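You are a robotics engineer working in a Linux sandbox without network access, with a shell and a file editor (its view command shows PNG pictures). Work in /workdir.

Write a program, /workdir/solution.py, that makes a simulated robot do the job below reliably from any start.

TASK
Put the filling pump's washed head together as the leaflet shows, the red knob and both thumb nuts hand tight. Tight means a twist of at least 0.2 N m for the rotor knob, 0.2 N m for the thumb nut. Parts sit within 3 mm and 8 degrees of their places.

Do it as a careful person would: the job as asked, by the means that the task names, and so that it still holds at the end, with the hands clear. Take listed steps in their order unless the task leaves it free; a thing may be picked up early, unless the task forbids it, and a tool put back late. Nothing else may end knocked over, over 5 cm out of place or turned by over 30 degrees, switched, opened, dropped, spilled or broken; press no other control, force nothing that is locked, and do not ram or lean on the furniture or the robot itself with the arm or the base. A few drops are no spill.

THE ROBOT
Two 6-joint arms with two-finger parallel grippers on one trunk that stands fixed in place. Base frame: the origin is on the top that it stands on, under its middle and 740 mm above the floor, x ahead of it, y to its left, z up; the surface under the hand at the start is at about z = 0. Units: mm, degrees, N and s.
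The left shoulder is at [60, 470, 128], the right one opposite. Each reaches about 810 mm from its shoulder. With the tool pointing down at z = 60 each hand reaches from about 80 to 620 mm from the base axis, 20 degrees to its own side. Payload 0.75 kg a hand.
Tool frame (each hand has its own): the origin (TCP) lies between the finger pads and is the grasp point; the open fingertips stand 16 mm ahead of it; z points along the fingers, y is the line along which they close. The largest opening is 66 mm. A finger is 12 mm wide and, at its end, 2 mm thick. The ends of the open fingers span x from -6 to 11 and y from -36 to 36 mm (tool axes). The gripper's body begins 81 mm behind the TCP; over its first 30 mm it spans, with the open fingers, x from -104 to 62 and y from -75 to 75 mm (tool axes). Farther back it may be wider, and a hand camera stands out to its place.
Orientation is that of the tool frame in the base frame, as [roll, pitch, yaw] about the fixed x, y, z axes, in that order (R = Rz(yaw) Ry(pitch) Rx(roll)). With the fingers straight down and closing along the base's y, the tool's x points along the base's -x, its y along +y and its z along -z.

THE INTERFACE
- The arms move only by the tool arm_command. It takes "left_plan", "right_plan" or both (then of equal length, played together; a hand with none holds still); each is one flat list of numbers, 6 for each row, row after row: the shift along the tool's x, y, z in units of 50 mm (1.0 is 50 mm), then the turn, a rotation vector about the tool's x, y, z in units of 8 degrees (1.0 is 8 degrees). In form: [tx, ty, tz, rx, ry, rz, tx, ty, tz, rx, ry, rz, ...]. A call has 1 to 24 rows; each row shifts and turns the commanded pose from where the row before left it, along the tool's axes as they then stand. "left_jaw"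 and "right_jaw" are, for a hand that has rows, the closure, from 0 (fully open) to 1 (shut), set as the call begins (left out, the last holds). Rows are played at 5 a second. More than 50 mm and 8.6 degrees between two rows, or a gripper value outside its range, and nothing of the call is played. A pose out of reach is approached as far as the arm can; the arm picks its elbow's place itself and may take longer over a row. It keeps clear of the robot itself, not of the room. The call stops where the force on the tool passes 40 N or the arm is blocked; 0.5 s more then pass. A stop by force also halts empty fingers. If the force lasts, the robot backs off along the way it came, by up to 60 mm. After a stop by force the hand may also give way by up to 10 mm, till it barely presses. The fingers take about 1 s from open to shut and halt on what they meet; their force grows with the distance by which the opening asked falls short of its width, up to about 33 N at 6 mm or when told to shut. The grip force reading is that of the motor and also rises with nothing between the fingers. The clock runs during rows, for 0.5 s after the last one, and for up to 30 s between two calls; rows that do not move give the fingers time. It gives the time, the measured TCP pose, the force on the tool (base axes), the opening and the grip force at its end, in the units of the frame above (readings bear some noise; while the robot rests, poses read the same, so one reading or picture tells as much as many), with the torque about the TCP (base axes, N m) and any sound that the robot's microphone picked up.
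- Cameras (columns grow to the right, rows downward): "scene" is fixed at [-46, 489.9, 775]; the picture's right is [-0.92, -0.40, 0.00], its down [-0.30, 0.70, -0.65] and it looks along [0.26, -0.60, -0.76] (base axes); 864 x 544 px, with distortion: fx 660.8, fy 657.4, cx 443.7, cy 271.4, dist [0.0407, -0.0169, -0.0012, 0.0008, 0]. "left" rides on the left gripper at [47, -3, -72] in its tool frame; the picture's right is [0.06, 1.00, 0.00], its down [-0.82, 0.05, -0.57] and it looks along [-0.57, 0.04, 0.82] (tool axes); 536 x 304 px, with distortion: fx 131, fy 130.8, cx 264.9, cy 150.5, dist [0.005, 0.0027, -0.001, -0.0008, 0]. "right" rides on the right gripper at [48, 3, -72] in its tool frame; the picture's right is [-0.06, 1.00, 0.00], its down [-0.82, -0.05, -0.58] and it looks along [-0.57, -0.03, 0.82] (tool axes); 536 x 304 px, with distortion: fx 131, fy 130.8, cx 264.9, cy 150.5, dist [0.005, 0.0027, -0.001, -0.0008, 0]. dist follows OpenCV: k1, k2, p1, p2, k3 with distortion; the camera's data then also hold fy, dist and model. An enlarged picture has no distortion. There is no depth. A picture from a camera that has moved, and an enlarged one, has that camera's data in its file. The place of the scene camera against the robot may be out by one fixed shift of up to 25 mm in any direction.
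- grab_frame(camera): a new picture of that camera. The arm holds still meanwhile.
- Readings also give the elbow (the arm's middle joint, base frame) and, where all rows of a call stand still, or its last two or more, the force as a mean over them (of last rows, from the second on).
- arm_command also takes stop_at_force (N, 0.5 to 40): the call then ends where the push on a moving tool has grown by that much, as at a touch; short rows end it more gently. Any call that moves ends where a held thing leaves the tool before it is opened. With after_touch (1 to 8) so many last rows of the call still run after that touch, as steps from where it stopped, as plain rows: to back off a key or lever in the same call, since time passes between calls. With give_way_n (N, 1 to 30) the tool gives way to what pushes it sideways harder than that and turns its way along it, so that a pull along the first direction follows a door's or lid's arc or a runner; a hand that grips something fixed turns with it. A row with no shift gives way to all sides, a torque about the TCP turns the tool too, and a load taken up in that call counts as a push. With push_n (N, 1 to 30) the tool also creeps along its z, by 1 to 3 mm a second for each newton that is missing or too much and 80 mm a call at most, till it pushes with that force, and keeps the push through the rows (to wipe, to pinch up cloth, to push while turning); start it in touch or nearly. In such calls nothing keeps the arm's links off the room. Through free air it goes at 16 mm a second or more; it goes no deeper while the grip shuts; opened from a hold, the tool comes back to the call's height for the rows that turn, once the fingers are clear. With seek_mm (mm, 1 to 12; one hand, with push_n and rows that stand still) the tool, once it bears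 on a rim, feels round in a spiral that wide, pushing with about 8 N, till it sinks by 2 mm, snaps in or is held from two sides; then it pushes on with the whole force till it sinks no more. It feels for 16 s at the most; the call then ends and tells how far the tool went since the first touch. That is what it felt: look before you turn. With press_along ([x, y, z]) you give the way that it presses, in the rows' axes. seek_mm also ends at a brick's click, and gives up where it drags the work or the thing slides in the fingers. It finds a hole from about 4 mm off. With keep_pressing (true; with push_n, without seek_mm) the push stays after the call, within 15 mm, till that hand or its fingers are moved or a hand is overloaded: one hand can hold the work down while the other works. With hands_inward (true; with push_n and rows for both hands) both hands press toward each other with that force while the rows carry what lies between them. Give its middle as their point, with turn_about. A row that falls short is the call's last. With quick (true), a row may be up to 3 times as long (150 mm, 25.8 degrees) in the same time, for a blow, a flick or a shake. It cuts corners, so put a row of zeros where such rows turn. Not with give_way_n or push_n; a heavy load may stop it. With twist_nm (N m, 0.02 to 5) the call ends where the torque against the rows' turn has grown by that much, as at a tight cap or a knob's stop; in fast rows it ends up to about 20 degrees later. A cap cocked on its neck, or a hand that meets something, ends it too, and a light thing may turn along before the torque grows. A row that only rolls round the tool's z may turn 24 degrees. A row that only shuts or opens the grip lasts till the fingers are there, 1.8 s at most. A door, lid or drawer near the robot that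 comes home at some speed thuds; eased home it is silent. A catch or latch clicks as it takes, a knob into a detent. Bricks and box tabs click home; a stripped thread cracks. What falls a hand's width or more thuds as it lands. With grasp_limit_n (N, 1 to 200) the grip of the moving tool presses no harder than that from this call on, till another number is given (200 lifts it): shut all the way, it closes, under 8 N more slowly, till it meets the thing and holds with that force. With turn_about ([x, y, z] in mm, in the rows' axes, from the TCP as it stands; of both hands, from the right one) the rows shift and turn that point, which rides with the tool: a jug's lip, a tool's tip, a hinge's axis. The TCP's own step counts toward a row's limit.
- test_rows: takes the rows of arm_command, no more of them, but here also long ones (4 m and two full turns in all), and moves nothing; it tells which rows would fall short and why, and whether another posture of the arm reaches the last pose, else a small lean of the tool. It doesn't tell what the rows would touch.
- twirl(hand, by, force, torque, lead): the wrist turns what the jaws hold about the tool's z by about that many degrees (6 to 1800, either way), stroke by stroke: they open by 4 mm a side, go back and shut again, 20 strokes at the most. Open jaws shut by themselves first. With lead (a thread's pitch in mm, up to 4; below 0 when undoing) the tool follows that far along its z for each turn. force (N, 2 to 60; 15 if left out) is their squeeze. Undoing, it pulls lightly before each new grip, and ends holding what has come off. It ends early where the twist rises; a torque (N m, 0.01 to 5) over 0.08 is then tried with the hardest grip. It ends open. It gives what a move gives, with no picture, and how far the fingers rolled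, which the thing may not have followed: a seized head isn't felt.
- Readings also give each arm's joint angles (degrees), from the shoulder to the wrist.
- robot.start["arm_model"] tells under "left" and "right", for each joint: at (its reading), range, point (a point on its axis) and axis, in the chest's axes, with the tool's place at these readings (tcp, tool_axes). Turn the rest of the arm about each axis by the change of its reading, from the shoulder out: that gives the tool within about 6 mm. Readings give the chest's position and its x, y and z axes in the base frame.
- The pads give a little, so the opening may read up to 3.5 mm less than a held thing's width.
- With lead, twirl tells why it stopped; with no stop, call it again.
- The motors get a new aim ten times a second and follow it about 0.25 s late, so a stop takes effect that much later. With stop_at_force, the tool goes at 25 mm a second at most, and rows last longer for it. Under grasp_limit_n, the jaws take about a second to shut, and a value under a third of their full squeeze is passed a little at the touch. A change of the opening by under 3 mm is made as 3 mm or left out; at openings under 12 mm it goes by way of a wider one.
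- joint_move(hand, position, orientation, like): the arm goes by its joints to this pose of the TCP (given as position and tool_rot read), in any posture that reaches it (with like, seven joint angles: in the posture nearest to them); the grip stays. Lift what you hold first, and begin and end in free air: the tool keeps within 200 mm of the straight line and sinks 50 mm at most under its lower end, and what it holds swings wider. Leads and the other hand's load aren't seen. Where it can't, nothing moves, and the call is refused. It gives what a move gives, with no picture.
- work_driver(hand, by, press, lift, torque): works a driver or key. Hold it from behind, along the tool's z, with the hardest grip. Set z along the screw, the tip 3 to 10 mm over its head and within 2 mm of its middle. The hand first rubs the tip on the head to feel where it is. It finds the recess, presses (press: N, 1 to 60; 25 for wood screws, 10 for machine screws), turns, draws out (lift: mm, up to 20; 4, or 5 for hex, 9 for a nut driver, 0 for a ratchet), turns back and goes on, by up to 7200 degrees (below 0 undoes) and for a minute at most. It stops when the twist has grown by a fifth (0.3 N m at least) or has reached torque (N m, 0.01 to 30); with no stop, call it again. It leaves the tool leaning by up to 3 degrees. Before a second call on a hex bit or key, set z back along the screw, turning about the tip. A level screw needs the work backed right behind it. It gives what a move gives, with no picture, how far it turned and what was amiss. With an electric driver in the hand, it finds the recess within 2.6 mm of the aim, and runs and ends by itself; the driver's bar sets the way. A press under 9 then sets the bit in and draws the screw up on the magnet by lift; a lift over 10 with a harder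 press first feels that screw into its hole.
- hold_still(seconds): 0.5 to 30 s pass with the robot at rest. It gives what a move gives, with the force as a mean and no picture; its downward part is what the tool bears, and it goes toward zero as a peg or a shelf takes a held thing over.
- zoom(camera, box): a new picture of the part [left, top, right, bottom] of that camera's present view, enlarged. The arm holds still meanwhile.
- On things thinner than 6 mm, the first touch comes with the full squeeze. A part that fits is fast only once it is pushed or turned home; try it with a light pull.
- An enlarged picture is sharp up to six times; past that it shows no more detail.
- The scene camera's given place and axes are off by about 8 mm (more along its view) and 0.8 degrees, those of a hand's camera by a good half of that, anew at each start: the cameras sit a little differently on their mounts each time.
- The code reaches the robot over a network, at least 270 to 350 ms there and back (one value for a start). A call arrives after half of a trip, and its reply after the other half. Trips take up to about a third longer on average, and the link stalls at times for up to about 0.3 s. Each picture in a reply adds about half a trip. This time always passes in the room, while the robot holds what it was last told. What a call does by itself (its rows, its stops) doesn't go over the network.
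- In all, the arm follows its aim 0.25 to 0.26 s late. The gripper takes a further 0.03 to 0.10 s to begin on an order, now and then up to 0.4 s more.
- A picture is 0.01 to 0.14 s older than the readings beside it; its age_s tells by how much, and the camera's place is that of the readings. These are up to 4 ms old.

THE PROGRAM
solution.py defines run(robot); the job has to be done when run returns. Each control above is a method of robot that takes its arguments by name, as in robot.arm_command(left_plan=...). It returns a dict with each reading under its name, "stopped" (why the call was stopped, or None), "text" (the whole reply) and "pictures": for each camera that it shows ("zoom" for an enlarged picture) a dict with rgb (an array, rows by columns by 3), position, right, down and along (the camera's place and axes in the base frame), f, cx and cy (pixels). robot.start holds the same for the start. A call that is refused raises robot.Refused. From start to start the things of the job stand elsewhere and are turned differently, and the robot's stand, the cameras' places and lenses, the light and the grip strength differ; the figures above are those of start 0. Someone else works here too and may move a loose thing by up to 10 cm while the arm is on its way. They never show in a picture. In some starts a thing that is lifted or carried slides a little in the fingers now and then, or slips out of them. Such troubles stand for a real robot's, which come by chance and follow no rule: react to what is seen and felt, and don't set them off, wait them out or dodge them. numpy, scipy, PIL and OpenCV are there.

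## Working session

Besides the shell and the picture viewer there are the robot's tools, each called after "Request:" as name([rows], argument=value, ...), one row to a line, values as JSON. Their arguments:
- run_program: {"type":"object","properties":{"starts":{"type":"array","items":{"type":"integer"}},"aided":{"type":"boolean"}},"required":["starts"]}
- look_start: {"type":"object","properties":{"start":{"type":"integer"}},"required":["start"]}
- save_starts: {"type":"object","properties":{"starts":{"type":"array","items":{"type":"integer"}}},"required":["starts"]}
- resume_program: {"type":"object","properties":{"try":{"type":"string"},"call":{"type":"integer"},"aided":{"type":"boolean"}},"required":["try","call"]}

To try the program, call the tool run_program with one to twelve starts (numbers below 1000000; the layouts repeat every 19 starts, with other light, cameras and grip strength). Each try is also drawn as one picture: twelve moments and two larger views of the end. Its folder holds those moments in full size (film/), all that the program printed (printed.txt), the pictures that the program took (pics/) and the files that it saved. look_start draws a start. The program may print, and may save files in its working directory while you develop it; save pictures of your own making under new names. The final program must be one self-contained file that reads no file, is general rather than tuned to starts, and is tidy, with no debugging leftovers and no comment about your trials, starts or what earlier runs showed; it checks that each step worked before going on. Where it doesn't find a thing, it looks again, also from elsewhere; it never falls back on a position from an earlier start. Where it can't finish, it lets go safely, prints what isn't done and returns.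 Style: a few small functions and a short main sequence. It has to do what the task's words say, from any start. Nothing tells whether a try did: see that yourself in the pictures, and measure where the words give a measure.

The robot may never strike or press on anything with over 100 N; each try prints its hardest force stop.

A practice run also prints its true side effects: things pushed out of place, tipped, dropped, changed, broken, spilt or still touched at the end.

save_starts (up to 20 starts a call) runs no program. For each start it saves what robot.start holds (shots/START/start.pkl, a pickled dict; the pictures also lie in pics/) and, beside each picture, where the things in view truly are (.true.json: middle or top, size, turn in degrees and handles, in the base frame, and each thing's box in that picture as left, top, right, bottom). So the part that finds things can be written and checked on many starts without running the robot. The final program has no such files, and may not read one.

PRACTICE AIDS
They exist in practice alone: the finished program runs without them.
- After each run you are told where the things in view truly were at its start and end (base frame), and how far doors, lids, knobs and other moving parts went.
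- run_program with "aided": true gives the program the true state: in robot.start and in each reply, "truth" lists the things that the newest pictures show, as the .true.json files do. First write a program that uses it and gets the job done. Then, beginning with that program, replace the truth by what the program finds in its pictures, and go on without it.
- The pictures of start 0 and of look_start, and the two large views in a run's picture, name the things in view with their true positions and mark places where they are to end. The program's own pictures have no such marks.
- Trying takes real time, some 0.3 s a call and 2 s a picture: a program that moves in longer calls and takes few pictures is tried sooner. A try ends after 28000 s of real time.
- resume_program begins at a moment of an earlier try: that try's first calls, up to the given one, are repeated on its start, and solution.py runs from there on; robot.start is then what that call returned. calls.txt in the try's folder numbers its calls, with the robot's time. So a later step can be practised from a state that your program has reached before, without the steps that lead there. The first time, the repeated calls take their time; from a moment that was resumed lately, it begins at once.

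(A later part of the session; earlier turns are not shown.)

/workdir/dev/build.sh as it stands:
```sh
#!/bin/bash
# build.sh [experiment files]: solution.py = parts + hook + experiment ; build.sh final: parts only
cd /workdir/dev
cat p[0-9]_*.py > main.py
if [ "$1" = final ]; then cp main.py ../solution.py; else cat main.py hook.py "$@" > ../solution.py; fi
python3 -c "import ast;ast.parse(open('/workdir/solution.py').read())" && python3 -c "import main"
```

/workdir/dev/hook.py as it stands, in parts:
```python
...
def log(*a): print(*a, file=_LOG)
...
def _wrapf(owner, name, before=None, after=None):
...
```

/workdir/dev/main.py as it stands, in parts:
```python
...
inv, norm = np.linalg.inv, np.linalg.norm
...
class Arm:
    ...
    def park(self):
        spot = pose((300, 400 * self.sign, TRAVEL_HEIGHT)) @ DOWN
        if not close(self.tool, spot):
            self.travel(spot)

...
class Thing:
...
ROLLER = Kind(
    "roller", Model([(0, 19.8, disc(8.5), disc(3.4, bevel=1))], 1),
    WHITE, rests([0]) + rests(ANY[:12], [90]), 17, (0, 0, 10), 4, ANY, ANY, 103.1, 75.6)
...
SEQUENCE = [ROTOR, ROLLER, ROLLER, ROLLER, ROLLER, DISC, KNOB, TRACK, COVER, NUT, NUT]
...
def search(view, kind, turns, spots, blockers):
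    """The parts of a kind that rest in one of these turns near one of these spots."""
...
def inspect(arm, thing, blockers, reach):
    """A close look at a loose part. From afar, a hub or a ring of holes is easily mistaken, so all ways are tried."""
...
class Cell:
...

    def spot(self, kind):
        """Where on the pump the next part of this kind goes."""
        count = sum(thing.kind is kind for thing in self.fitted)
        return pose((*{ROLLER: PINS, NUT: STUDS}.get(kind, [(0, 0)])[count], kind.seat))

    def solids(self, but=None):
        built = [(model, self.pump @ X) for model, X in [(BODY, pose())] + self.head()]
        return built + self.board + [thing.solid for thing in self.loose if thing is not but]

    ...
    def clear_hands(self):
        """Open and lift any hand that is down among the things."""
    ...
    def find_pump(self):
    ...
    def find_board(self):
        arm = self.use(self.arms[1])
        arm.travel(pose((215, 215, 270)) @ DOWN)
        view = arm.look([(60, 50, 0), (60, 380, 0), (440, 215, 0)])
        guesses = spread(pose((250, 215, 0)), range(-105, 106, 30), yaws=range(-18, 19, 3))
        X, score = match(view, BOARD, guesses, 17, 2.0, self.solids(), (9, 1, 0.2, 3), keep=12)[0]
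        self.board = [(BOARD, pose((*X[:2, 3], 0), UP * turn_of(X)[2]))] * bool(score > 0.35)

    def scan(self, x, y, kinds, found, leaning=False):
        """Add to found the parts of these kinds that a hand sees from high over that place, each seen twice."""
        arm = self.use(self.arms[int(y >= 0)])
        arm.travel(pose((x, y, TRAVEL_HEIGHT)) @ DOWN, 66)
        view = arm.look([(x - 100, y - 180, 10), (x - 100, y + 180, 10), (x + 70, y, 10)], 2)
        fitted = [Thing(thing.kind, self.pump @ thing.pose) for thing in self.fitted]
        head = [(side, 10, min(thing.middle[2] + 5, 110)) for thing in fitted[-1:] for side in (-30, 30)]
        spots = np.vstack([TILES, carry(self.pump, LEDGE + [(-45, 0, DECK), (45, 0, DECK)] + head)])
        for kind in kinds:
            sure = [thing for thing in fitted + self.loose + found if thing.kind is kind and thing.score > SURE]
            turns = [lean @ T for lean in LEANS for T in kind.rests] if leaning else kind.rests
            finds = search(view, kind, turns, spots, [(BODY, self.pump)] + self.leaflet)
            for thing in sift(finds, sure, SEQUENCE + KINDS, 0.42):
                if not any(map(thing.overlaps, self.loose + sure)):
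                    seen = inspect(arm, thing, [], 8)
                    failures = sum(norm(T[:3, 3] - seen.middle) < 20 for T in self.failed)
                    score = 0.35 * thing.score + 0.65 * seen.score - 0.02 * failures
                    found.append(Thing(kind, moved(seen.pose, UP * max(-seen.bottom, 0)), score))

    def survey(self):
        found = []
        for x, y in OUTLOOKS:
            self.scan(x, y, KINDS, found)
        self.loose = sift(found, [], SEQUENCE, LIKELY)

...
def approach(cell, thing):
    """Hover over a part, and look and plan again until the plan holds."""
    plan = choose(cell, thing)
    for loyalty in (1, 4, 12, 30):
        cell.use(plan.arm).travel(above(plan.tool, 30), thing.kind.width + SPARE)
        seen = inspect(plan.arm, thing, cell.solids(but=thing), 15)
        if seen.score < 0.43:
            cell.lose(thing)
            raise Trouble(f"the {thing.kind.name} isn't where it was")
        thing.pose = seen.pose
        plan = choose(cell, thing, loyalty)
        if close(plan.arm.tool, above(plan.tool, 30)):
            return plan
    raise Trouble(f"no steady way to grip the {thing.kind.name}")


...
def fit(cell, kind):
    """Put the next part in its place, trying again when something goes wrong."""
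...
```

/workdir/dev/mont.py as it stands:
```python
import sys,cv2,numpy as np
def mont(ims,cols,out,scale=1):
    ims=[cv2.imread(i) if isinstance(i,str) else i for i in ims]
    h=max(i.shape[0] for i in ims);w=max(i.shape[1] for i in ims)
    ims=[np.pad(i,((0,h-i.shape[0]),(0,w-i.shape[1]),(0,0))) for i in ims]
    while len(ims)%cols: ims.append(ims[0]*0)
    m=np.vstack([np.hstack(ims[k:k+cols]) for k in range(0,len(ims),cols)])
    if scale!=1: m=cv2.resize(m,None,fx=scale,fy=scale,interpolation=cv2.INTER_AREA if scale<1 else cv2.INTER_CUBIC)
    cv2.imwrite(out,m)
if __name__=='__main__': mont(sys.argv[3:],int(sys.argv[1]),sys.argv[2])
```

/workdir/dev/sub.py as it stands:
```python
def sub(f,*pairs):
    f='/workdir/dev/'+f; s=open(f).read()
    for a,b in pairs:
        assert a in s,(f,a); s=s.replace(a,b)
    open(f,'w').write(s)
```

View /tmp/m.png

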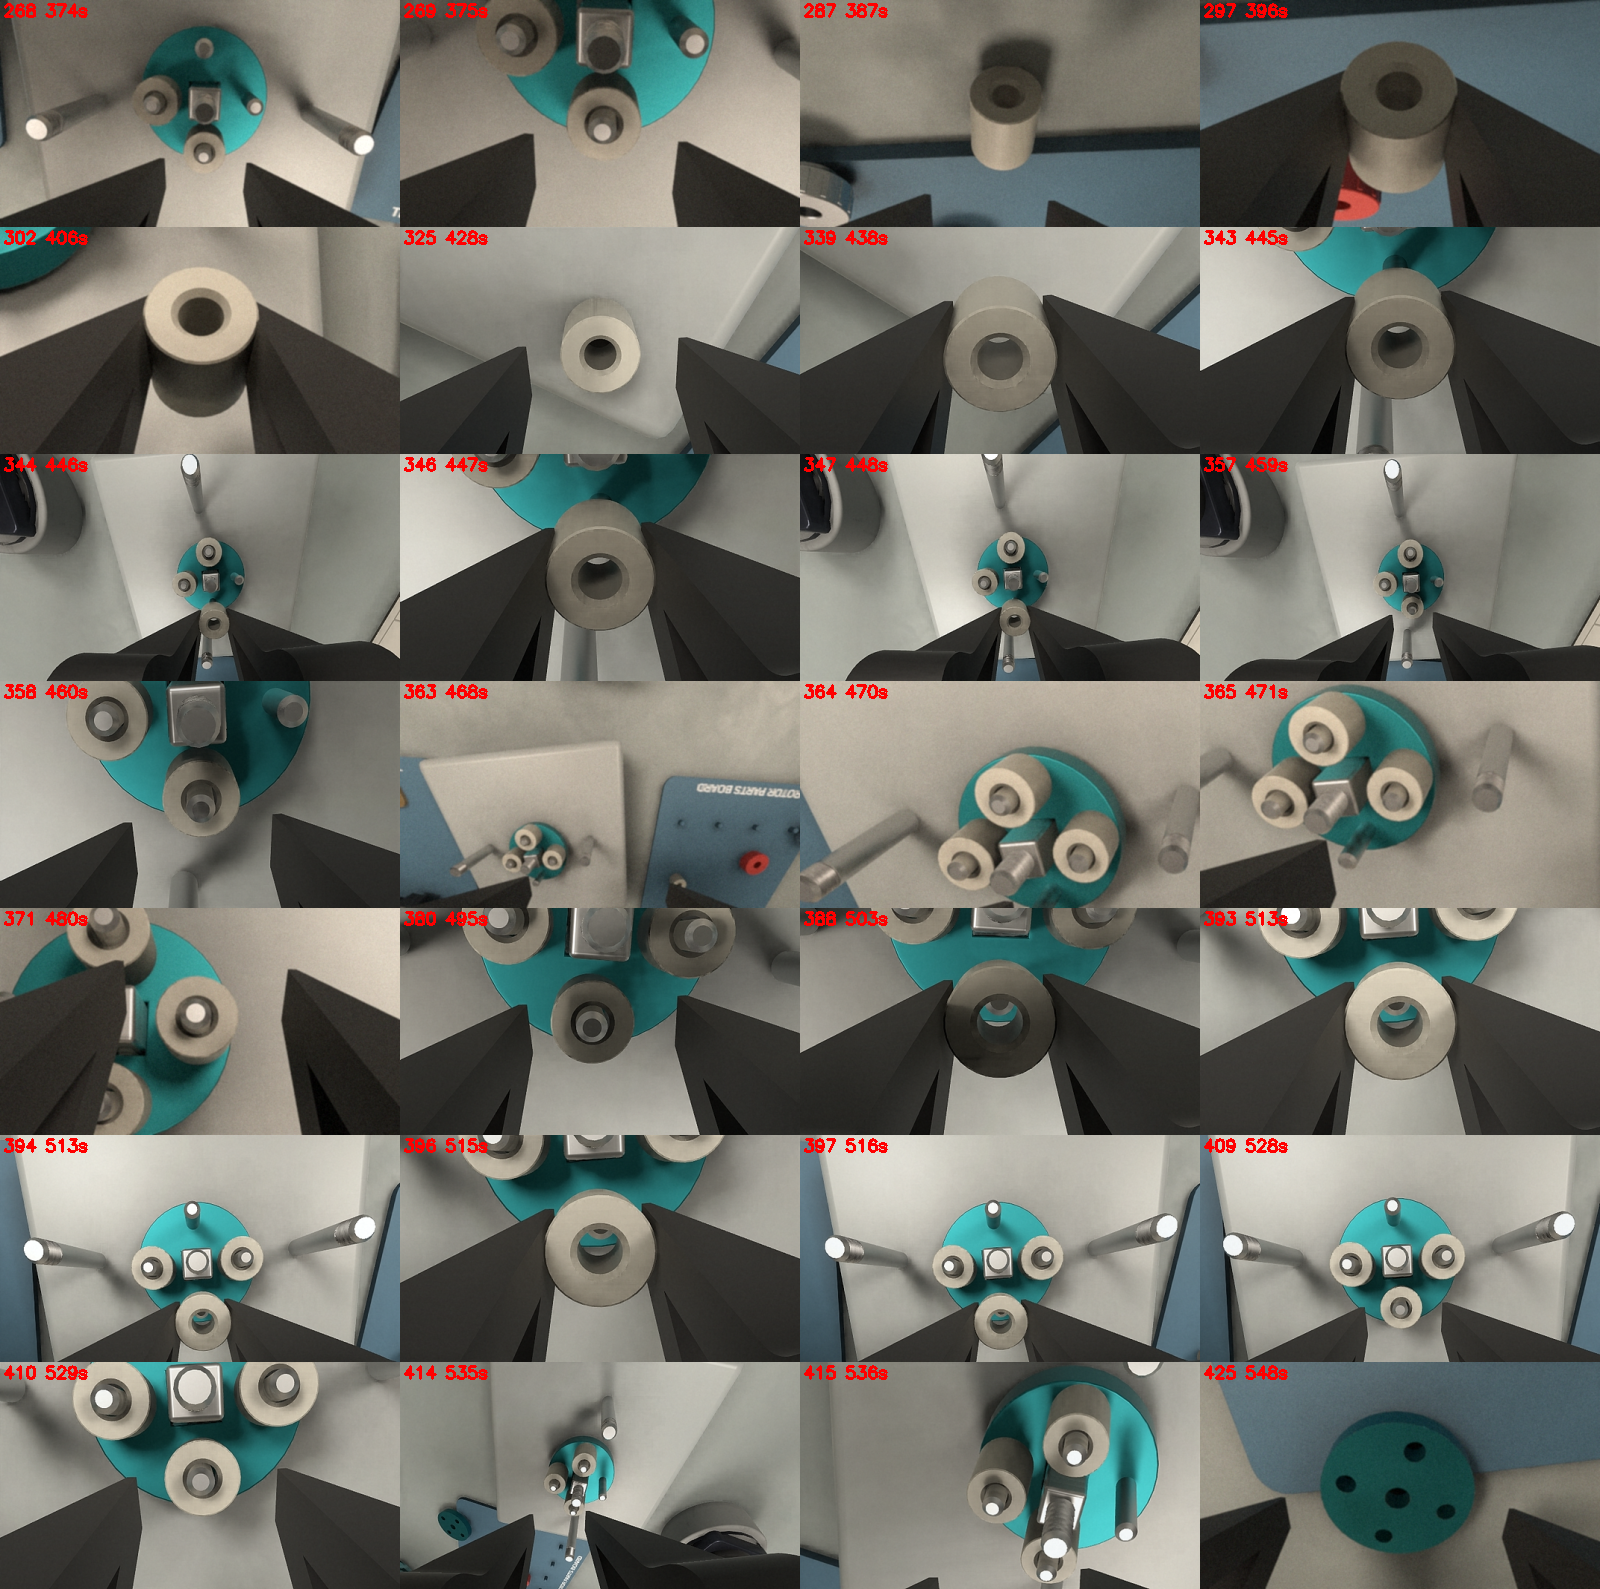

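```bash
cd /workdir/dev; cat > /tmp/ed.py <<'EOF'
import sys; sys.path.insert(0,'/workdir/dev')
from sub import sub
sub('p7_cell.py',('''    def spot(self, kind):''','''    def mounted(self):
        """The fitted parts, where they stand."""
        return [Thing(thing.kind, self.pump @ thing.pose) for thing in self.fitted]

    def spot(self, kind):'''),
('''    def scan(self, x, y, kinds, found, leaning=False):''','''    def examine(self, arm, thing, blockers, reach):
        """A close look at a loose part. It scores nothing if it is a fitted one, taken to be nearer or farther."""
        seen, eye = inspect(arm, thing, blockers, reach), (arm.tool @ arm.mount)[:3, 3]
        ray = (seen.middle - eye) / norm(seen.middle - eye)
        gaps = [norm(np.cross(ray, other.middle - eye)) for other in self.mounted() if other.kind is thing.kind]
        return seen if min(gaps, default=np.inf) > 12 else replace(seen, score=0.0)

    def scan(self, x, y, kinds, found, leaning=False):'''),
('''        fitted = [Thing(thing.kind, self.pump @ thing.pose) for thing in self.fitted]
        head''','''        fitted = self.mounted()
        head'''),
('seen = inspect(arm, thing, [], 8)','seen = self.examine(arm, thing, [], 8)'))
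sub('p8_work.py',('seen = inspect(plan.arm, thing, cell.solids(but=thing), 15)','seen = cell.examine(plan.arm, thing, cell.solids(but=thing), 15)'))
EOF
python3 /tmp/ed.py; ./build.sh; awk 'length>120' main.py; sed -n 395,412p ../runs/040_start129/calls.txt | cut -c1-160; grep -h -B1 "CHECK roller None" ../runs/0[23]*/log.txt | grep " v" | awk '{print $3}' | sort | tail -5 | tr '\n' ' '
```

```text
395 514.6 s arm_command
396 515.0 s zoom
397 515.5 s zoom
398 516.8 s arm_command
399 517.9 s arm_command
400 519.0 s arm_command
401 520.0 s arm_command
402 521.1 s arm_command
403 522.1 s arm_command
404 523.3 s arm_command
405 524.3 s arm_command
406 525.8 s arm_command
407 527.2 s arm_command
408 528.2 s joint_move
409 528.5 s zoom
410 529.2 s zoom
411 529.7 s test_rows
412 534.0 s arm_command
0.34 0.34 0.35 0.37 0.46 
```

```bash
cd /workdir/dev; grep -H -B1 "CHECK roller None" ../runs/0[23]*/log.txt | grep " 0.46 " | cut -c1-150; cat > four.py <<'EOF'
import sys,glob,cv2,re,numpy as np
from mont import mont
ims=[]
for d in sorted(sum((glob.glob(f'/workdir/runs/{r}_start*') for r in sys.argv[1:]),[])):
    z=[float(l.split()[1]) for l in open(d+'/calls.txt') if l.split()[-1]=='zoom']
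    f=sorted(glob.glob(d+'/pics/*_zoom.png'),key=lambda p:int(re.search(r'(\d+)_zoom',p)[1]))
    for i,(t,p) in enumerate(zip(z,f)):
        if t<360: continue
        a=np.log(cv2.imread(p)[::4,::4].astype(float)+30); teal=((a[...,2]-a[...,1]<-.35)&(abs(a[...,0]-a[...,1])<.13)).astype(np.uint8)
        n,lab,st,_=cv2.connectedComponentsWithStats(teal)
        if n>1:
            k=1+st[1:,4].argmax(); x,y,w,h,ar=st[k]
            if ar>900 and ar>.66*w*h: break
    im=cv2.resize(cv2.imread(f[i-2]),(320,182),interpolation=cv2.INTER_AREA); cv2.putText(im,f'{d.split("/")[-1]} {z[i-2]:.0f}s',(3,16),0,.5,(0,0,255),2); ims.append(im)
mont(ims,5,'/tmp/m.png')
EOF
python3 four.py 038 040
```

```text
../runs/026_start39/log.txt-    v90 ROLLER 0.46 n73 at [174.6  55.4  78.5] tilt 23.9 yaw 99.8
```

View /tmp/m.png

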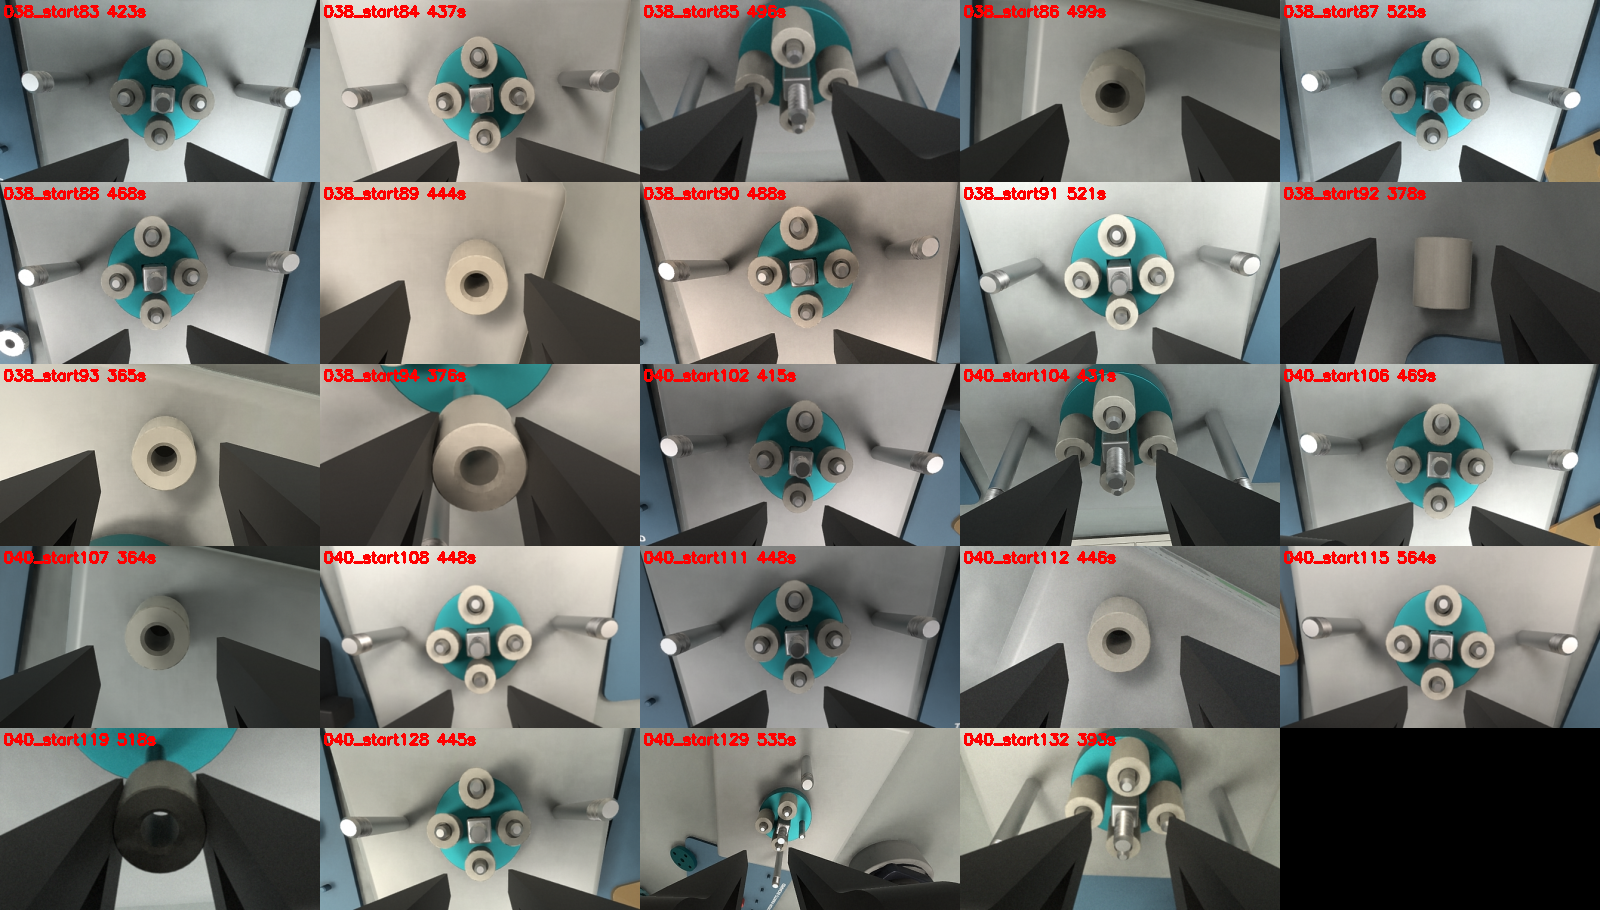

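```bash
cd /workdir/dev; sed -i 's/if ar>900 and ar>.66\*w\*h: break/if ar>900 and ar>.66*w*h and y>1: break/' four.py; python3 four.py 038 040; cat > e_lost.py <<'EOF'


def experiment(robot):
    cell = Cell(robot); cell.find_pump(); cell.find_board(); cell.survey()
    for k, kind in enumerate(SEQUENCE[:5]):
        if k >= 3 and any(t.kind is ROLLER for t in cell.loose):
            cell.loose = [t for t in cell.loose if t.kind is not ROLLER]; cell.last_seen[ROLLER] = cell.pump[:3, 3]; log('  FORCED LOSS')
        fit(cell, kind)
    cell.clear_hands()
    for arm in cell.arms: arm.park()
_wrapf(Cell, 'examine', None, lambda r, *a: r.score == 0 and log('    REJECTED', r.middle))
EOF
./build.sh e_lost.py
```

```text
(no output)
```

View /tmp/m.png

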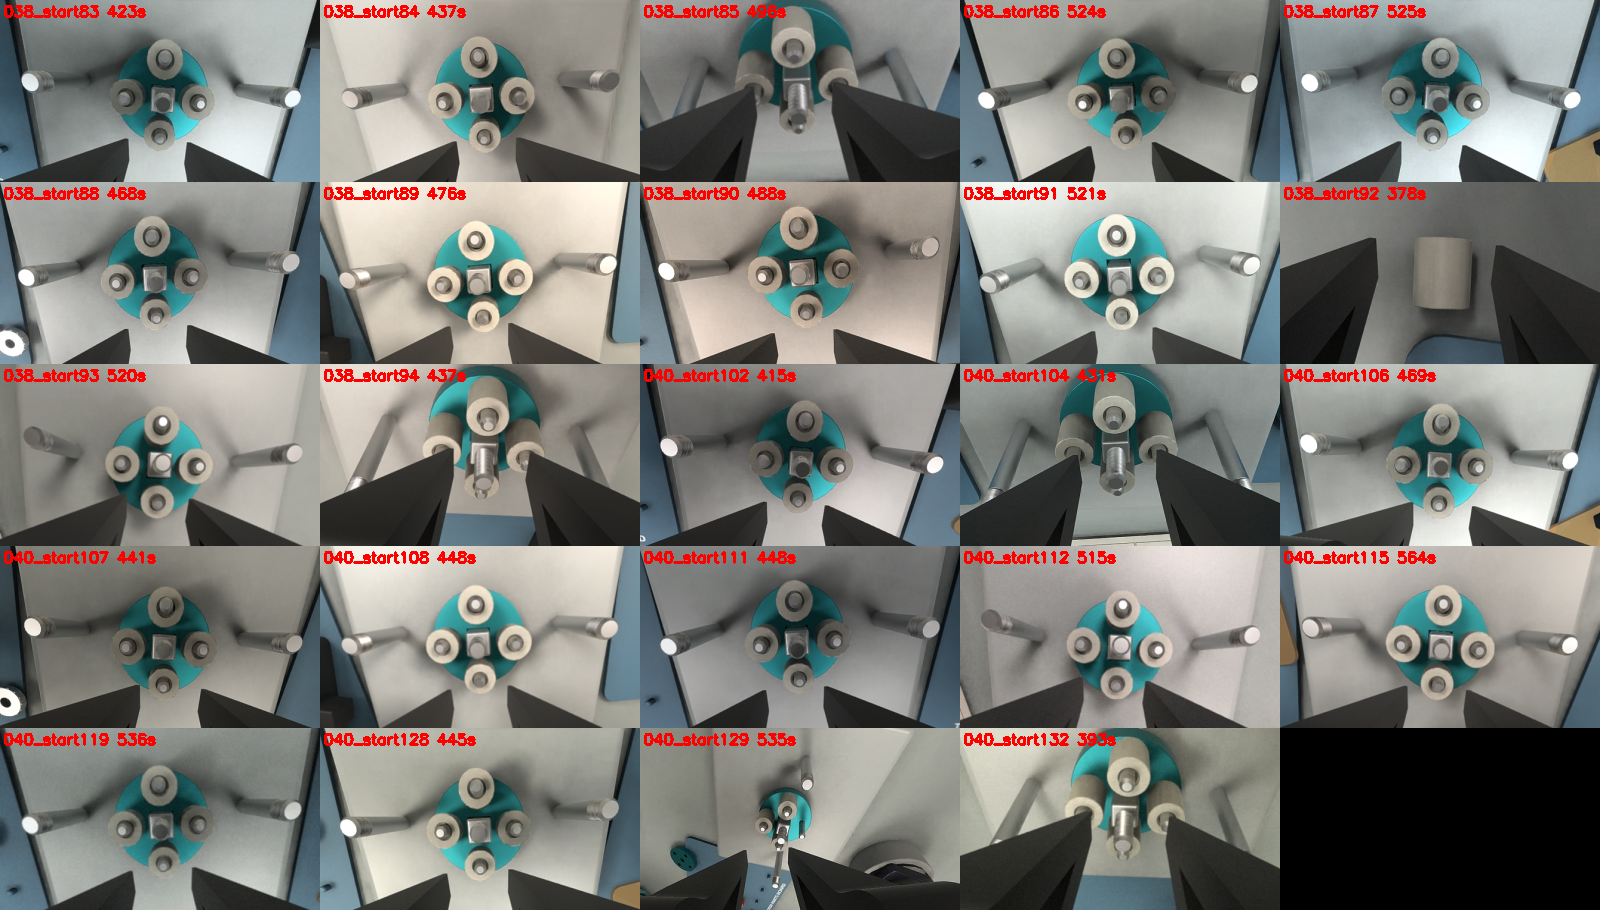

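Request:
run_program(starts=[129,96,100,103,113,104])

```text
start 129: the program ran to its end; ended at 664 s after 503 calls; force stops 0; side effects: none; picture: runs/041_start129/film.png
truly, at the start (base frame, mm): filling pump middle [189.0, -55.0, 62.0], turned 98.0 degrees; pump rotor middle [334.0, 228.0, 25.0], turned -78.0 degrees; pump roller middle [150.0, 189.0, 16.0], turned -87.0 degrees; pump roller middle [234.0, 278.0, 8.0], turned 171.0 degrees; pump roller middle [248.0, 195.0, 16.0], turned 133.0 degrees; pump roller middle [141.0, 109.0, 16.0], turned 35.0 degrees; rotor disc middle [332.0, 123.0, 10.0], turned -115.0 degrees; tube track middle [315.0, -251.0, 29.0], turned 79.0 degrees; pump cover middle [133.0, -281.0, 19.0], turned 97.0 degrees; rotor knob middle [205.0, 199.0, 16.0], turned -57.0 degrees; thumb nut middle [115.0, 246.0, 11.0], turned -169.0 degrees; thumb nut middle [168.0, 253.0, 13.0], turned -140.0 degrees; teal t-shirt middle [493.0, 377.0, 44.0], its own corners (two of the hem, then the upper outer ends) [[587.0, 386.0, 4.0], [483.0, 358.0, 2.0], [574.0, 506.0, 12.0], [562.0, 318.0, 1.0]], the middle of its top edge [383.0, 410.0, 5.0], 12% lying open; green t-shirt middle [481.0, -494.0, 46.0], its own corners (two of the hem, then the upper outer ends) [[383.0, -451.0, 2.0], [415.0, -470.0, 1.0], [385.0, -534.0, 30.0], [385.0, -519.0, 4.0]], the middle of its top edge [540.0, -515.0, 79.0], 12% lying open; rotor parts board middle [225.0, 165.0, 8.0], turned -90.0 degrees; track parts board middle [235.0, -265.0, 3.0], turned -90.0 degrees
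truly, at the end (base frame, mm): filling pump middle [189.0, -55.0, 62.0], turned 98.0 degrees; pump rotor middle [189.0, -55.0, 84.0], turned -172.0 degrees; pump roller middle [186.0, -37.0, 86.0], turned -5.0 degrees; pump roller middle [207.0, -52.0, 86.0], turned 32.0 degrees; pump roller middle [191.0, -72.0, 86.0], turned 105.0 degrees; pump roller middle [171.0, -57.0, 86.0], turned -96.0 degrees; rotor disc middle [332.0, 123.0, 10.0], turned -115.0 degrees; tube track middle [315.0, -251.0, 29.0], turned 79.0 degrees; pump cover middle [133.0, -281.0, 19.0], turned 97.0 degrees; rotor knob middle [205.0, 199.0, 16.0], turned -57.0 degrees; thumb nut middle [115.0, 246.0, 10.0], turned -169.0 degrees; thumb nut middle [168.0, 253.0, 13.0], turned -140.0 degrees; teal t-shirt middle [493.0, 377.0, 44.0], its own corners (two of the hem, then the upper outer ends) [[587.0, 386.0, 4.0], [483.0, 358.0, 2.0], [574.0, 506.0, 12.0], [562.0, 318.0, 1.0]], the middle of its top edge [383.0, 410.0, 5.0], 12% lying open; track parts board middle [235.0, -265.0, 3.0], turned -90.0 degrees; green t-shirt middle [481.0, -494.0, 46.0], its own corners (two of the hem, then the upper outer ends) [[383.0, -451.0, 2.0], [415.0, -470.0, 1.0], [385.0, -534.0, 30.0], [385.0, -519.0, 4.0]], the middle of its top edge [540.0, -515.0, 79.0], 12% lying open; rotor parts board middle [225.0, 165.0, 8.0], turned -90.0 degrees

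start 96: the program ran to its end; ended at 554 s after 483 calls; force stops 0; side effects: none; picture: runs/041_start96/film.png
truly, at the start (base frame, mm): filling pump middle [171.0, 41.0, 62.0], turned 98.0 degrees; pump rotor middle [280.0, 310.0, 26.0], turned -78.0 degrees; pump roller middle [111.0, 366.0, 10.0], turned -24.0 degrees; pump roller middle [172.0, 262.0, 16.0], turned 81.0 degrees; pump roller middle [98.0, 272.0, 8.0], turned 106.0 degrees; pump roller middle [173.0, 350.0, 16.0], turned 96.0 degrees; rotor disc middle [263.0, 205.0, 11.0], turned 179.0 degrees; tube track middle [304.0, -165.0, 29.0], turned -90.0 degrees; pump cover middle [190.0, -138.0, 19.0], turned -74.0 degrees; rotor knob middle [217.0, 325.0, 16.0], turned -90.0 degrees; thumb nut middle [217.0, 265.0, 13.0], turned -90.0 degrees; thumb nut middle [124.0, 319.0, 13.0], turned 176.0 degrees; green t-shirt middle [481.0, -394.0, 46.0], its own corners (two of the hem, then the upper outer ends) [[383.0, -351.0, 2.0], [415.0, -370.0, 1.0], [385.0, -434.0, 30.0], [385.0, -419.0, 4.0]], the middle of its top edge [540.0, -415.0, 79.0], 12% lying open; rotor parts board middle [225.0, 265.0, 8.0], turned -90.0 degrees; teal t-shirt middle [493.0, 477.0, 44.0], its own corners (two of the hem, then the upper outer ends) [[587.0, 486.0, 4.0], [483.0, 458.0, 2.0], [574.0, 606.0, 12.0], [562.0, 418.0, 1.0]], the middle of its top edge [383.0, 510.0, 5.0], 12% lying open; track parts board middle [235.0, -165.0, 3.0], turned -90.0 degrees
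truly, at the end (base frame, mm): filling pump middle [171.0, 41.0, 62.0], turned 98.0 degrees; pump rotor middle [171.0, 41.0, 84.0], turned -82.0 degrees; pump roller middle [153.0, 38.0, 86.0], turned 119.0 degrees; pump roller middle [168.0, 58.0, 86.0], turned 119.0 degrees; pump roller middle [189.0, 43.0, 86.0], turned -172.0 degrees; pump roller middle [173.0, 22.0, 86.0], turned 87.0 degrees; rotor disc middle [263.0, 205.0, 11.0], turned 179.0 degrees; tube track middle [304.0, -165.0, 29.0], turned -90.0 degrees; pump cover middle [190.0, -138.0, 19.0], turned -74.0 degrees; rotor knob middle [217.0, 325.0, 16.0], turned -90.0 degrees; thumb nut middle [217.0, 265.0, 13.0], turned -90.0 degrees; thumb nut middle [124.0, 319.0, 13.0], turned 176.0 degrees; green t-shirt middle [481.0, -394.0, 46.0], its own corners (two of the hem, then the upper outer ends) [[383.0, -351.0, 2.0], [415.0, -370.0, 1.0], [385.0, -434.0, 30.0], [385.0, -419.0, 4.0]], the middle of its top edge [540.0, -415.0, 79.0], 12% lying open; rotor parts board middle [225.0, 265.0, 8.0], turned -90.0 degrees; teal t-shirt middle [493.0, 477.0, 44.0], its own corners (two of the hem, then the upper outer ends) [[587.0, 486.0, 4.0], [483.0, 458.0, 2.0], [574.0, 606.0, 12.0], [562.0, 418.0, 1.0]], the middle of its top edge [383.0, 510.0, 5.0], 12% lying open; track parts board middle [235.0, -165.0, 3.0], turned -90.0 degrees

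start 100: the program ran to its end; ended at 581 s after 414 calls; force stops 0; side effects: none; picture: runs/041_start100/film.png
truly, at the start (base frame, mm): filling pump middle [225.0, -50.0, 62.0], turned -90.0 degrees; pump rotor middle [280.0, 210.0, 26.0], turned -78.0 degrees; pump roller middle [220.0, 55.0, 8.0], turned 5.0 degrees; pump roller middle [99.0, 102.0, 8.0], turned 93.0 degrees; pump roller middle [107.0, 122.0, 8.0], turned 128.0 degrees; pump roller middle [164.0, 257.0, 16.0], turned -11.0 degrees; rotor disc middle [329.0, 119.0, 11.0], turned 167.0 degrees; tube track middle [289.0, -228.0, 29.0], turned 76.0 degrees; pump cover middle [143.0, -267.0, 19.0], turned 57.0 degrees; rotor knob middle [206.0, 197.0, 16.0], turned 32.0 degrees; thumb nut middle [113.0, 201.0, 10.0], turned 82.0 degrees; thumb nut middle [217.0, 105.0, 13.0], turned -90.0 degrees; green t-shirt middle [481.0, -494.0, 46.0], its own corners (two of the hem, then the upper outer ends) [[383.0, -451.0, 2.0], [415.0, -470.0, 1.0], [385.0, -534.0, 30.0], [385.0, -519.0, 4.0]], the middle of its top edge [540.0, -515.0, 79.0], 12% lying open; teal t-shirt middle [493.0, 377.0, 44.0], its own corners (two of the hem, then the upper outer ends) [[587.0, 386.0, 4.0], [483.0, 358.0, 2.0], [574.0, 506.0, 12.0], [562.0, 318.0, 1.0]], the middle of its top edge [383.0, 410.0, 5.0], 12% lying open; rotor parts board middle [225.0, 165.0, 8.0], turned -90.0 degrees; insulin vial middle [453.0, 200.0, 655.0], turned -100.0 degrees
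truly, at the end (base frame, mm): filling pump middle [225.0, -50.0, 62.0], turned -90.0 degrees; pump rotor middle [225.0, -50.0, 84.0], turned -89.0 degrees; pump roller middle [225.0, -31.0, 86.0], turned 84.0 degrees; pump roller middle [207.0, -50.0, 86.0], turned 113.0 degrees; pump roller middle [243.0, -49.0, 86.0], turned 159.0 degrees; pump roller middle [226.0, -68.0, 86.0], turned -25.0 degrees; rotor disc middle [329.0, 119.0, 11.0], turned 167.0 degrees; tube track middle [289.0, -228.0, 29.0], turned 76.0 degrees; pump cover middle [143.0, -267.0, 19.0], turned 57.0 degrees; rotor knob middle [206.0, 197.0, 16.0], turned 32.0 degrees; thumb nut middle [113.0, 201.0, 10.0], turned 82.0 degrees; thumb nut middle [217.0, 105.0, 13.0], turned -90.0 degrees; teal t-shirt middle [493.0, 377.0, 44.0], its own corners (two of the hem, then the upper outer ends) [[587.0, 386.0, 4.0], [483.0, 358.0, 2.0], [574.0, 506.0, 12.0], [562.0, 318.0, 1.0]], the middle of its top edge [383.0, 410.0, 5.0], 12% lying open; track parts board middle [235.0, -265.0, 3.0], turned -90.0 degrees; green t-shirt middle [481.0, -494.0, 46.0], its own corners (two of the hem, then the upper outer ends) [[383.0, -451.0, 2.0], [415.0, -470.0, 1.0], [385.0, -534.0, 30.0], [385.0, -519.0, 4.0]], the middle of its top edge [540.0, -515.0, 79.0], 12% lying open; rotor parts board middle [225.0, 165.0, 8.0], turned -90.0 degrees

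start 103: the program ran to its end; ended at 463 s after 323 calls; force stops 0; side effects: none; picture: runs/041_start103/film.png
truly, at the start (base frame, mm): filling pump middle [340.0, 4.0, 62.0], turned -6.0 degrees; pump rotor middle [404.0, 291.0, 26.0], turned -10.0 degrees; pump roller middle [261.0, 126.0, 16.0], turned 33.0 degrees; pump roller middle [257.0, 291.0, 16.0], turned 141.0 degrees; pump roller middle [368.0, 230.0, 16.0], turned -106.0 degrees; pump roller middle [221.0, 149.0, 16.0], turned -164.0 degrees; rotor disc middle [380.0, 170.0, 11.0], turned -110.0 degrees; tube track middle [404.0, -215.0, 29.0], turned -90.0 degrees; pump cover middle [253.0, -258.0, 19.0], turned 176.0 degrees; rotor knob middle [254.0, 227.0, 16.0], turned 77.0 degrees; thumb nut middle [316.0, 228.0, 13.0], turned 95.0 degrees; thumb nut middle [303.0, 151.0, 13.0], turned -149.0 degrees; rotor parts board middle [325.0, 215.0, 8.0], turned -90.0 degrees; green t-shirt middle [581.0, -444.0, 46.0], its own corners (two of the hem, then the upper outer ends) [[483.0, -401.0, 2.0], [515.0, -420.0, 1.0], [485.0, -484.0, 30.0], [485.0, -469.0, 4.0]], the middle of its top edge [640.0, -465.0, 79.0], 12% lying open; teal t-shirt middle [593.0, 427.0, 44.0], its own corners (two of the hem, then the upper outer ends) [[687.0, 436.0, 4.0], [583.0, 408.0, 2.0], [674.0, 556.0, 12.0], [662.0, 368.0, 1.0]], the middle of its top edge [483.0, 460.0, 5.0], 12% lying open; track parts board middle [335.0, -215.0, 3.0], turned -90.0 degrees
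truly, at the end (base frame, mm): filling pump middle [340.0, 4.0, 62.0], turned -6.0 degrees; pump rotor middle [340.0, 4.0, 84.0], turned 83.0 degrees; pump roller middle [358.0, 2.0, 86.0], turned 85.0 degrees; pump roller middle [338.0, -14.0, 86.0], turned 91.0 degrees; pump roller middle [342.0, 22.0, 86.0], turned 16.0 degrees; pump roller middle [322.0, 6.0, 86.0], turned 69.0 degrees; rotor disc middle [380.0, 170.0, 11.0], turned -110.0 degrees; tube track middle [404.0, -215.0, 29.0], turned -90.0 degrees; pump cover middle [253.0, -258.0, 19.0], turned 176.0 degrees; rotor knob middle [254.0, 227.0, 16.0], turned 77.0 degrees; thumb nut middle [316.0, 228.0, 13.0], turned 95.0 degrees; thumb nut middle [303.0, 151.0, 13.0], turned -149.0 degrees; rotor parts board middle [325.0, 215.0, 8.0], turned -90.0 degrees; track parts board middle [335.0, -215.0, 3.0], turned -90.0 degrees; green t-shirt middle [581.0, -444.0, 46.0], its own corners (two of the hem, then the upper outer ends) [[483.0, -401.0, 2.0], [515.0, -420.0, 1.0], [485.0, -484.0, 30.0], [485.0, -469.0, 4.0]], the middle of its top edge [640.0, -465.0, 79.0], 12% lying open; teal t-shirt middle [593.0, 427.0, 44.0], its own corners (two of the hem, then the upper outer ends) [[687.0, 436.0, 4.0], [583.0, 408.0, 2.0], [674.0, 556.0, 12.0], [662.0, 368.0, 1.0]], the middle of its top edge [483.0, 460.0, 5.0], 12% lying open

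start 113: the program ran to its end; ended at 424 s after 346 calls; force stops 0; side effects: none; picture: runs/041_start113/film.png
truly, at the start (base frame, mm): filling pump middle [183.0, 2.0, 62.0], turned -173.0 degrees; pump rotor middle [280.0, 260.0, 26.0], turned -78.0 degrees; pump roller middle [165.0, 282.0, 16.0], turned -90.0 degrees; pump roller middle [142.0, 139.0, 16.0], turned -97.0 degrees; pump roller middle [174.0, 204.0, 16.0], turned 166.0 degrees; pump roller middle [126.0, 221.0, 16.0], turned -44.0 degrees; rotor disc middle [296.0, 170.0, 11.0], turned 79.0 degrees; tube track middle [304.0, -204.0, 29.0], turned -90.0 degrees; pump cover middle [163.0, -288.0, 19.0], turned 146.0 degrees; rotor knob middle [125.0, 332.0, 12.0], turned -161.0 degrees; thumb nut middle [217.0, 215.0, 13.0], turned -90.0 degrees; thumb nut middle [184.0, 151.0, 13.0], turned -122.0 degrees; teal t-shirt middle [493.0, 427.0, 44.0], its own corners (two of the hem, then the upper outer ends) [[587.0, 436.0, 4.0], [483.0, 408.0, 2.0], [574.0, 556.0, 12.0], [562.0, 368.0, 1.0]], the middle of its top edge [383.0, 460.0, 5.0], 12% lying open; rotor parts board middle [225.0, 215.0, 8.0], turned -90.0 degrees; green t-shirt middle [481.0, -444.0, 46.0], its own corners (two of the hem, then the upper outer ends) [[383.0, -401.0, 2.0], [415.0, -420.0, 1.0], [385.0, -484.0, 30.0], [385.0, -469.0, 4.0]], the middle of its top edge [540.0, -465.0, 79.0], 12% lying open; filling pump leaflet middle [501.0, 48.0, 133.0], turned -86.0 degrees
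truly, at the end (base frame, mm): filling pump middle [183.0, 2.0, 62.0], turned -173.0 degrees; pump rotor middle [183.0, 1.0, 84.0], turned -83.0 degrees; pump roller middle [180.0, 20.0, 86.0], turned 27.0 degrees; pump roller middle [165.0, -1.0, 86.0], turned -61.0 degrees; pump roller middle [201.0, 3.0, 86.0], turned 99.0 degrees; pump roller middle [185.0, -17.0, 86.0], turned -64.0 degrees; rotor disc middle [296.0, 170.0, 11.0], turned 79.0 degrees; tube track middle [304.0, -204.0, 29.0], turned -90.0 degrees; pump cover middle [163.0, -288.0, 19.0], turned 146.0 degrees; rotor knob middle [125.0, 332.0, 12.0], turned -161.0 degrees; thumb nut middle [217.0, 215.0, 13.0], turned -90.0 degrees; thumb nut middle [184.0, 151.0, 13.0], turned -122.0 degrees; teal t-shirt middle [493.0, 427.0, 44.0], its own corners (two of the hem, then the upper outer ends) [[587.0, 436.0, 4.0], [483.0, 408.0, 2.0], [574.0, 556.0, 12.0], [562.0, 368.0, 1.0]], the middle of its top edge [383.0, 460.0, 5.0], 12% lying open; green t-shirt middle [481.0, -444.0, 46.0], its own corners (two of the hem, then the upper outer ends) [[383.0, -401.0, 2.0], [415.0, -420.0, 1.0], [385.0, -484.0, 30.0], [385.0, -469.0, 4.0]], the middle of its top edge [540.0, -465.0, 79.0], 12% lying open; rotor parts board middle [225.0, 215.0, 8.0], turned -90.0 degrees; track parts board middle [235.0, -204.0, 3.0], turned -90.0 degrees

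start 104: the program ran to its end; ended at 553 s after 431 calls; force stops 0; side effects: none; picture: runs/041_start104/film.png
truly, at the start (base frame, mm): filling pump middle [171.0, -37.0, 62.0], turned -89.0 degrees; pump rotor middle [265.0, 258.0, 26.0], turned 32.0 degrees; pump roller middle [138.0, 259.0, 16.0], turned -115.0 degrees; pump roller middle [177.0, 175.0, 16.0], turned 169.0 degrees; pump roller middle [278.0, 121.0, 16.0], turned 67.0 degrees; pump roller middle [50.0, 174.0, 8.0], turned 85.0 degrees; rotor disc middle [197.0, 102.0, 11.0], turned 91.0 degrees; tube track middle [308.0, -327.0, 29.0], turned 14.0 degrees; pump cover middle [117.0, -287.0, 19.0], turned -68.0 degrees; rotor knob middle [75.0, 216.0, 16.0], turned 32.0 degrees; thumb nut middle [248.0, 182.0, 13.0], turned -91.0 degrees; thumb nut middle [80.0, 134.0, 13.0], turned 93.0 degrees; green t-shirt middle [431.0, -494.0, 46.0], its own corners (two of the hem, then the upper outer ends) [[333.0, -451.0, 2.0], [365.0, -470.0, 1.0], [335.0, -534.0, 30.0], [335.0, -519.0, 4.0]], the middle of its top edge [490.0, -515.0, 79.0], 12% lying open; teal t-shirt middle [443.0, 377.0, 44.0], its own corners (two of the hem, then the upper outer ends) [[537.0, 386.0, 4.0], [433.0, 358.0, 2.0], [524.0, 506.0, 12.0], [512.0, 318.0, 1.0]], the middle of its top edge [333.0, 410.0, 5.0], 12% lying open; track parts board middle [185.0, -265.0, 3.0], turned -90.0 degrees; door lever middle [622.0, 761.0, 281.0], turned to -0.0 degrees (shut 0.0, open 40.0)
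truly, at the end (base frame, mm): filling pump middle [171.0, -37.0, 62.0], turned -89.0 degrees; pump rotor middle [170.0, -38.0, 84.0], turned -88.0 degrees; pump roller middle [170.0, -19.0, 86.0], turned -102.0 degrees; pump roller middle [189.0, -37.0, 86.0], turned -103.0 degrees; pump roller middle [172.0, -56.0, 86.0], turned -97.0 degrees; pump roller middle [152.0, -38.0, 86.0], turned 68.0 degrees; rotor disc middle [197.0, 102.0, 11.0], turned 91.0 degrees; tube track middle [308.0, -327.0, 29.0], turned 14.0 degrees; pump cover middle [117.0, -287.0, 19.0], turned -68.0 degrees; rotor knob middle [75.0, 216.0, 16.0], turned 32.0 degrees; thumb nut middle [248.0, 182.0, 13.0], turned -91.0 degrees; thumb nut middle [80.0, 134.0, 13.0], turned 93.0 degrees; teal t-shirt middle [443.0, 377.0, 44.0], its own corners (two of the hem, then the upper outer ends) [[537.0, 386.0, 4.0], [433.0, 358.0, 2.0], [524.0, 506.0, 12.0], [512.0, 318.0, 1.0]], the middle of its top edge [333.0, 410.0, 5.0], 12% lying open; green t-shirt middle [431.0, -494.0, 46.0], its own corners (two of the hem, then the upper outer ends) [[333.0, -451.0, 2.0], [365.0, -470.0, 1.0], [335.0, -534.0, 30.0], [335.0, -519.0, 4.0]], the middle of its top edge [490.0, -515.0, 79.0], 12% lying open; track parts board middle [185.0, -265.0, 3.0], turned -90.0 degrees; rotor parts board middle [175.0, 165.0, 8.0], turned -90.0 degrees
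truly, parts that move: door lever turns from 0 (shut) to 40 (open) degrees: -0 at the start, -0 to -0 on the way, -0 at the end
```

```bash
cd /workdir/dev; ./build.sh final; cd ../runs; for d in 041_start*; do echo "-- $d"; awk '/FORCED/{p=1} p' $d/log.txt | grep -E "FORCED|INSP|REJECT|pick|TROUBLE" | sed -E 's/ +/ /g; s/INSP roller//; s/truth None//' | cut -c1-100 | head -14; done 2>&1 | head -80
```

```text
-- 041_start100
 FORCED LOSS
  [218.1 53.3 9.1] 0.73 93 -> [218.5 53.2 9.8] 0.81 89
  [247.1 -60. 72.5] 0.45 93 -> [242.8 -52.3 85.8] 0.72 179
 REJECTED [242.8 -52.3 85.8]
  [218.5 53.2 9.8] 0.78 89 -> [219.8 52.2 8.8] 0.76 88
 pick [219.8 52.2 8.8] 88 
 pick [281.6 4.1 73.2] 0 
  [244.8 -55.6 69.8] 0.44 80 -> [242.7 -51.5 85.9] 0.68 0
 REJECTED [242.7 -51.5 85.9]
  [223. -62.4 71.9] 0.43 83 -> [222.5 -61.8 74. ] 0.4 84
 REJECTED [222.5 -61.8 74. ]
  [95.7 99. 9.5] 0.57 94 -> [96. 99.5 9.3] 0.72 93
  [120.7 168. 10.6] 0.52 88 -> [120.5 162. 16.2] 0.35 88
  [96. 99.5 9.3] 0.67 93 -> [97.7 98.2 8.3] 0.61 90
-- 041_start103
 FORCED LOSS
  [406.1 -8.9 70.3] 0.46 91 -> [409. -8.9 67.7] 0.32 91
  [388.5 -8.2 99. ] 0.44 91 -> [387.4 -8.2 103.2] 0.28 90
  [302.8 112.1 79.1] 0.44 13 -> [303.7 106. 86.9] 0.34 5
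  [222.1 151.7 12.6] 0.63 1 -> [222.3 149.5 16.7] 0.76 1
  [ 230.7 -169.8 11.4] 0.45 82 -> [ 232.7 -171.1 13.3] 0.38 90
  [221.9 166.4 10.1] 0.44 89 -> [222.3 161.3 16.6] 0.35 62
  [222.3 149.5 16.7] 0.71 1 -> [222. 149.1 16.8] 0.72 1
 pick [222. 149.1 16.8] 1 
  [388.7 -8.4 98.8] 0.46 91 -> [392.4 -8.5 94.4] 0.27 91
  [408.7 19.1 70.9] 0.45 91 -> [412.6 20.1 67.6] 0.31 91
  [256. 292.9 11.6] 0.69 2 -> [257.3 291.7 15.5] 0.82 0
  [257.3 291.7 15.5] 0.77 0 -> [256.9 291.3 15.9] 0.83 0
 pick [256.9 291.3 15.9] 0 
-- 041_start104
 FORCED LOSS
  [178. -65.2 72.7] 0.5 89 -> [171.9 -57.3 86.1] 0.74 0
 REJECTED [171.9 -57.3 86.1]
  [ 73.9 159.7 12.6] 0.44 96 -> [ 74.7 157.5 18.4] 0.31 97
  [ 85.4 -236.6 11.6] 0.51 82 -> [ 86.9 -235.3 17.3] 0.3 83
  [137.6 259.1 11.9] 0.66 2 -> [137.6 258.7 14.9] 0.85 0
  [137.6 258.7 14.9] 0.78 0 -> [137.8 258.2 15.8] 0.77 0
 pick [137.8 258.2 15.8] 0 
  [ 73.7 161.1 10.8] 0.49 95 -> [ 73.6 162.4 10.2] 0.3 97
  [178.8 -22.9 70.3] 0.43 90 -> [170.9 -20.2 86.3] 0.8 180
 REJECTED [170.9 -20.2 86.3]
  [171.4 -21.8 70.1] 0.46 89 -> [170.8 -20. 87.4] 0.68 0
 REJECTED [170.8 -20. 87.4]
  [ 238.6 -115.6 70. ] 0.45 86 -> [ 240.2 -111.1 65.9] 0.23 81
-- 041_start113
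 FORCED LOSS
  [162.1 208. 12.4] 0.76 1 -> [162. 205.4 15.8] 0.78 1
  [165.6 224.3 12. ] 0.62 100 -> [164.4 217.8 20.4] 0.46 99
  [179.9 -15.1 72.2] 0.48 75 -> [173.3 -15.8 84.4] 0.74 0
 REJECTED [173.3 -15.8 84.4]
  [162. 205.4 15.8] 0.77 1 -> [164.7 204.2 16.2] 0.78 1
 pick [164.7 204.2 16.2] 1 
  [117.3 181.8 10.5] 0.43 91 -> [117.6 176.7 14.7] 0.38 92
  [156. 283.1 12.8] 0.75 0 -> [156.2 282.4 16.3] 0.85 1
  [119.8 258.9 13.2] 0.44 86 -> [120.3 260.4 15.3] 0.36 105
  [156.2 282.4 16.3] 0.82 1 -> [156.3 282.3 16.5] 0.76 0
 pick [156.3 282.3 16.5] 0 
-- 041_start129
 FORCED LOSS
  [247.5 192.4 14.7] 0.64 1 -> [247.5 191.2 16.5] 0.79 1
  [250.5 207.8 12.1] 0.46 69 -> [247.5 191.1 16.7] 0.8 1
  [ 280.1 -118.2 72.2] 0.45 78 -> [ 280.6 -119.2 74.9] 0.39 78
  [247.5 191.2 16.5] 0.74 1 -> [247.5 189.9 14.9] 0.77 1
 pick [247.5 189.9 14.9] 1 
 pick [236.6 5.2 73.5] 0 
  [ 280.3 -118.8 71.4] 0.44 78 -> [ 280.4 -115.8 74.6] 0.36 77
  [195.5 -45.5 70.2] 0.45 84 -> [184.7 -41. 87.5] 0.72 0
 REJECTED [184.7 -41. 87.5]
  [175.7 -70. 73.5] 0.44 90 -> [169. -61.5 87.1] 0.74 180
 REJECTED [169. -61.5 87.1]
  [186. -84.9 100.4] 0.47 93 -> [189.4 -78. 87.8] 0.61 179
 REJECTED [189.4 -78. 87.8]
-- 041_start96
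 FORCED LOSS
  [ 129.2 -147.6 13.6] 0.46 91 -> [ 129.5 -152.7 17.3] 0.38 61
  [ 130.9 -115.6 10.3] 0.45 93 -> [ 131. -115.6 9.4] 0.28 94
  [ 129.4 -164.5 12.5] 0.43 89 -> [ 131. -170.5 12.1] 0.29 91
  [169.9 351.7 13.9] 0.81 1 -> [170.1 351. 15.5] 0.81 1
  [ 95. 271.7 7.3] 0.78 93 -> [ 95.6 271.9 7.9] 0.76 89
```

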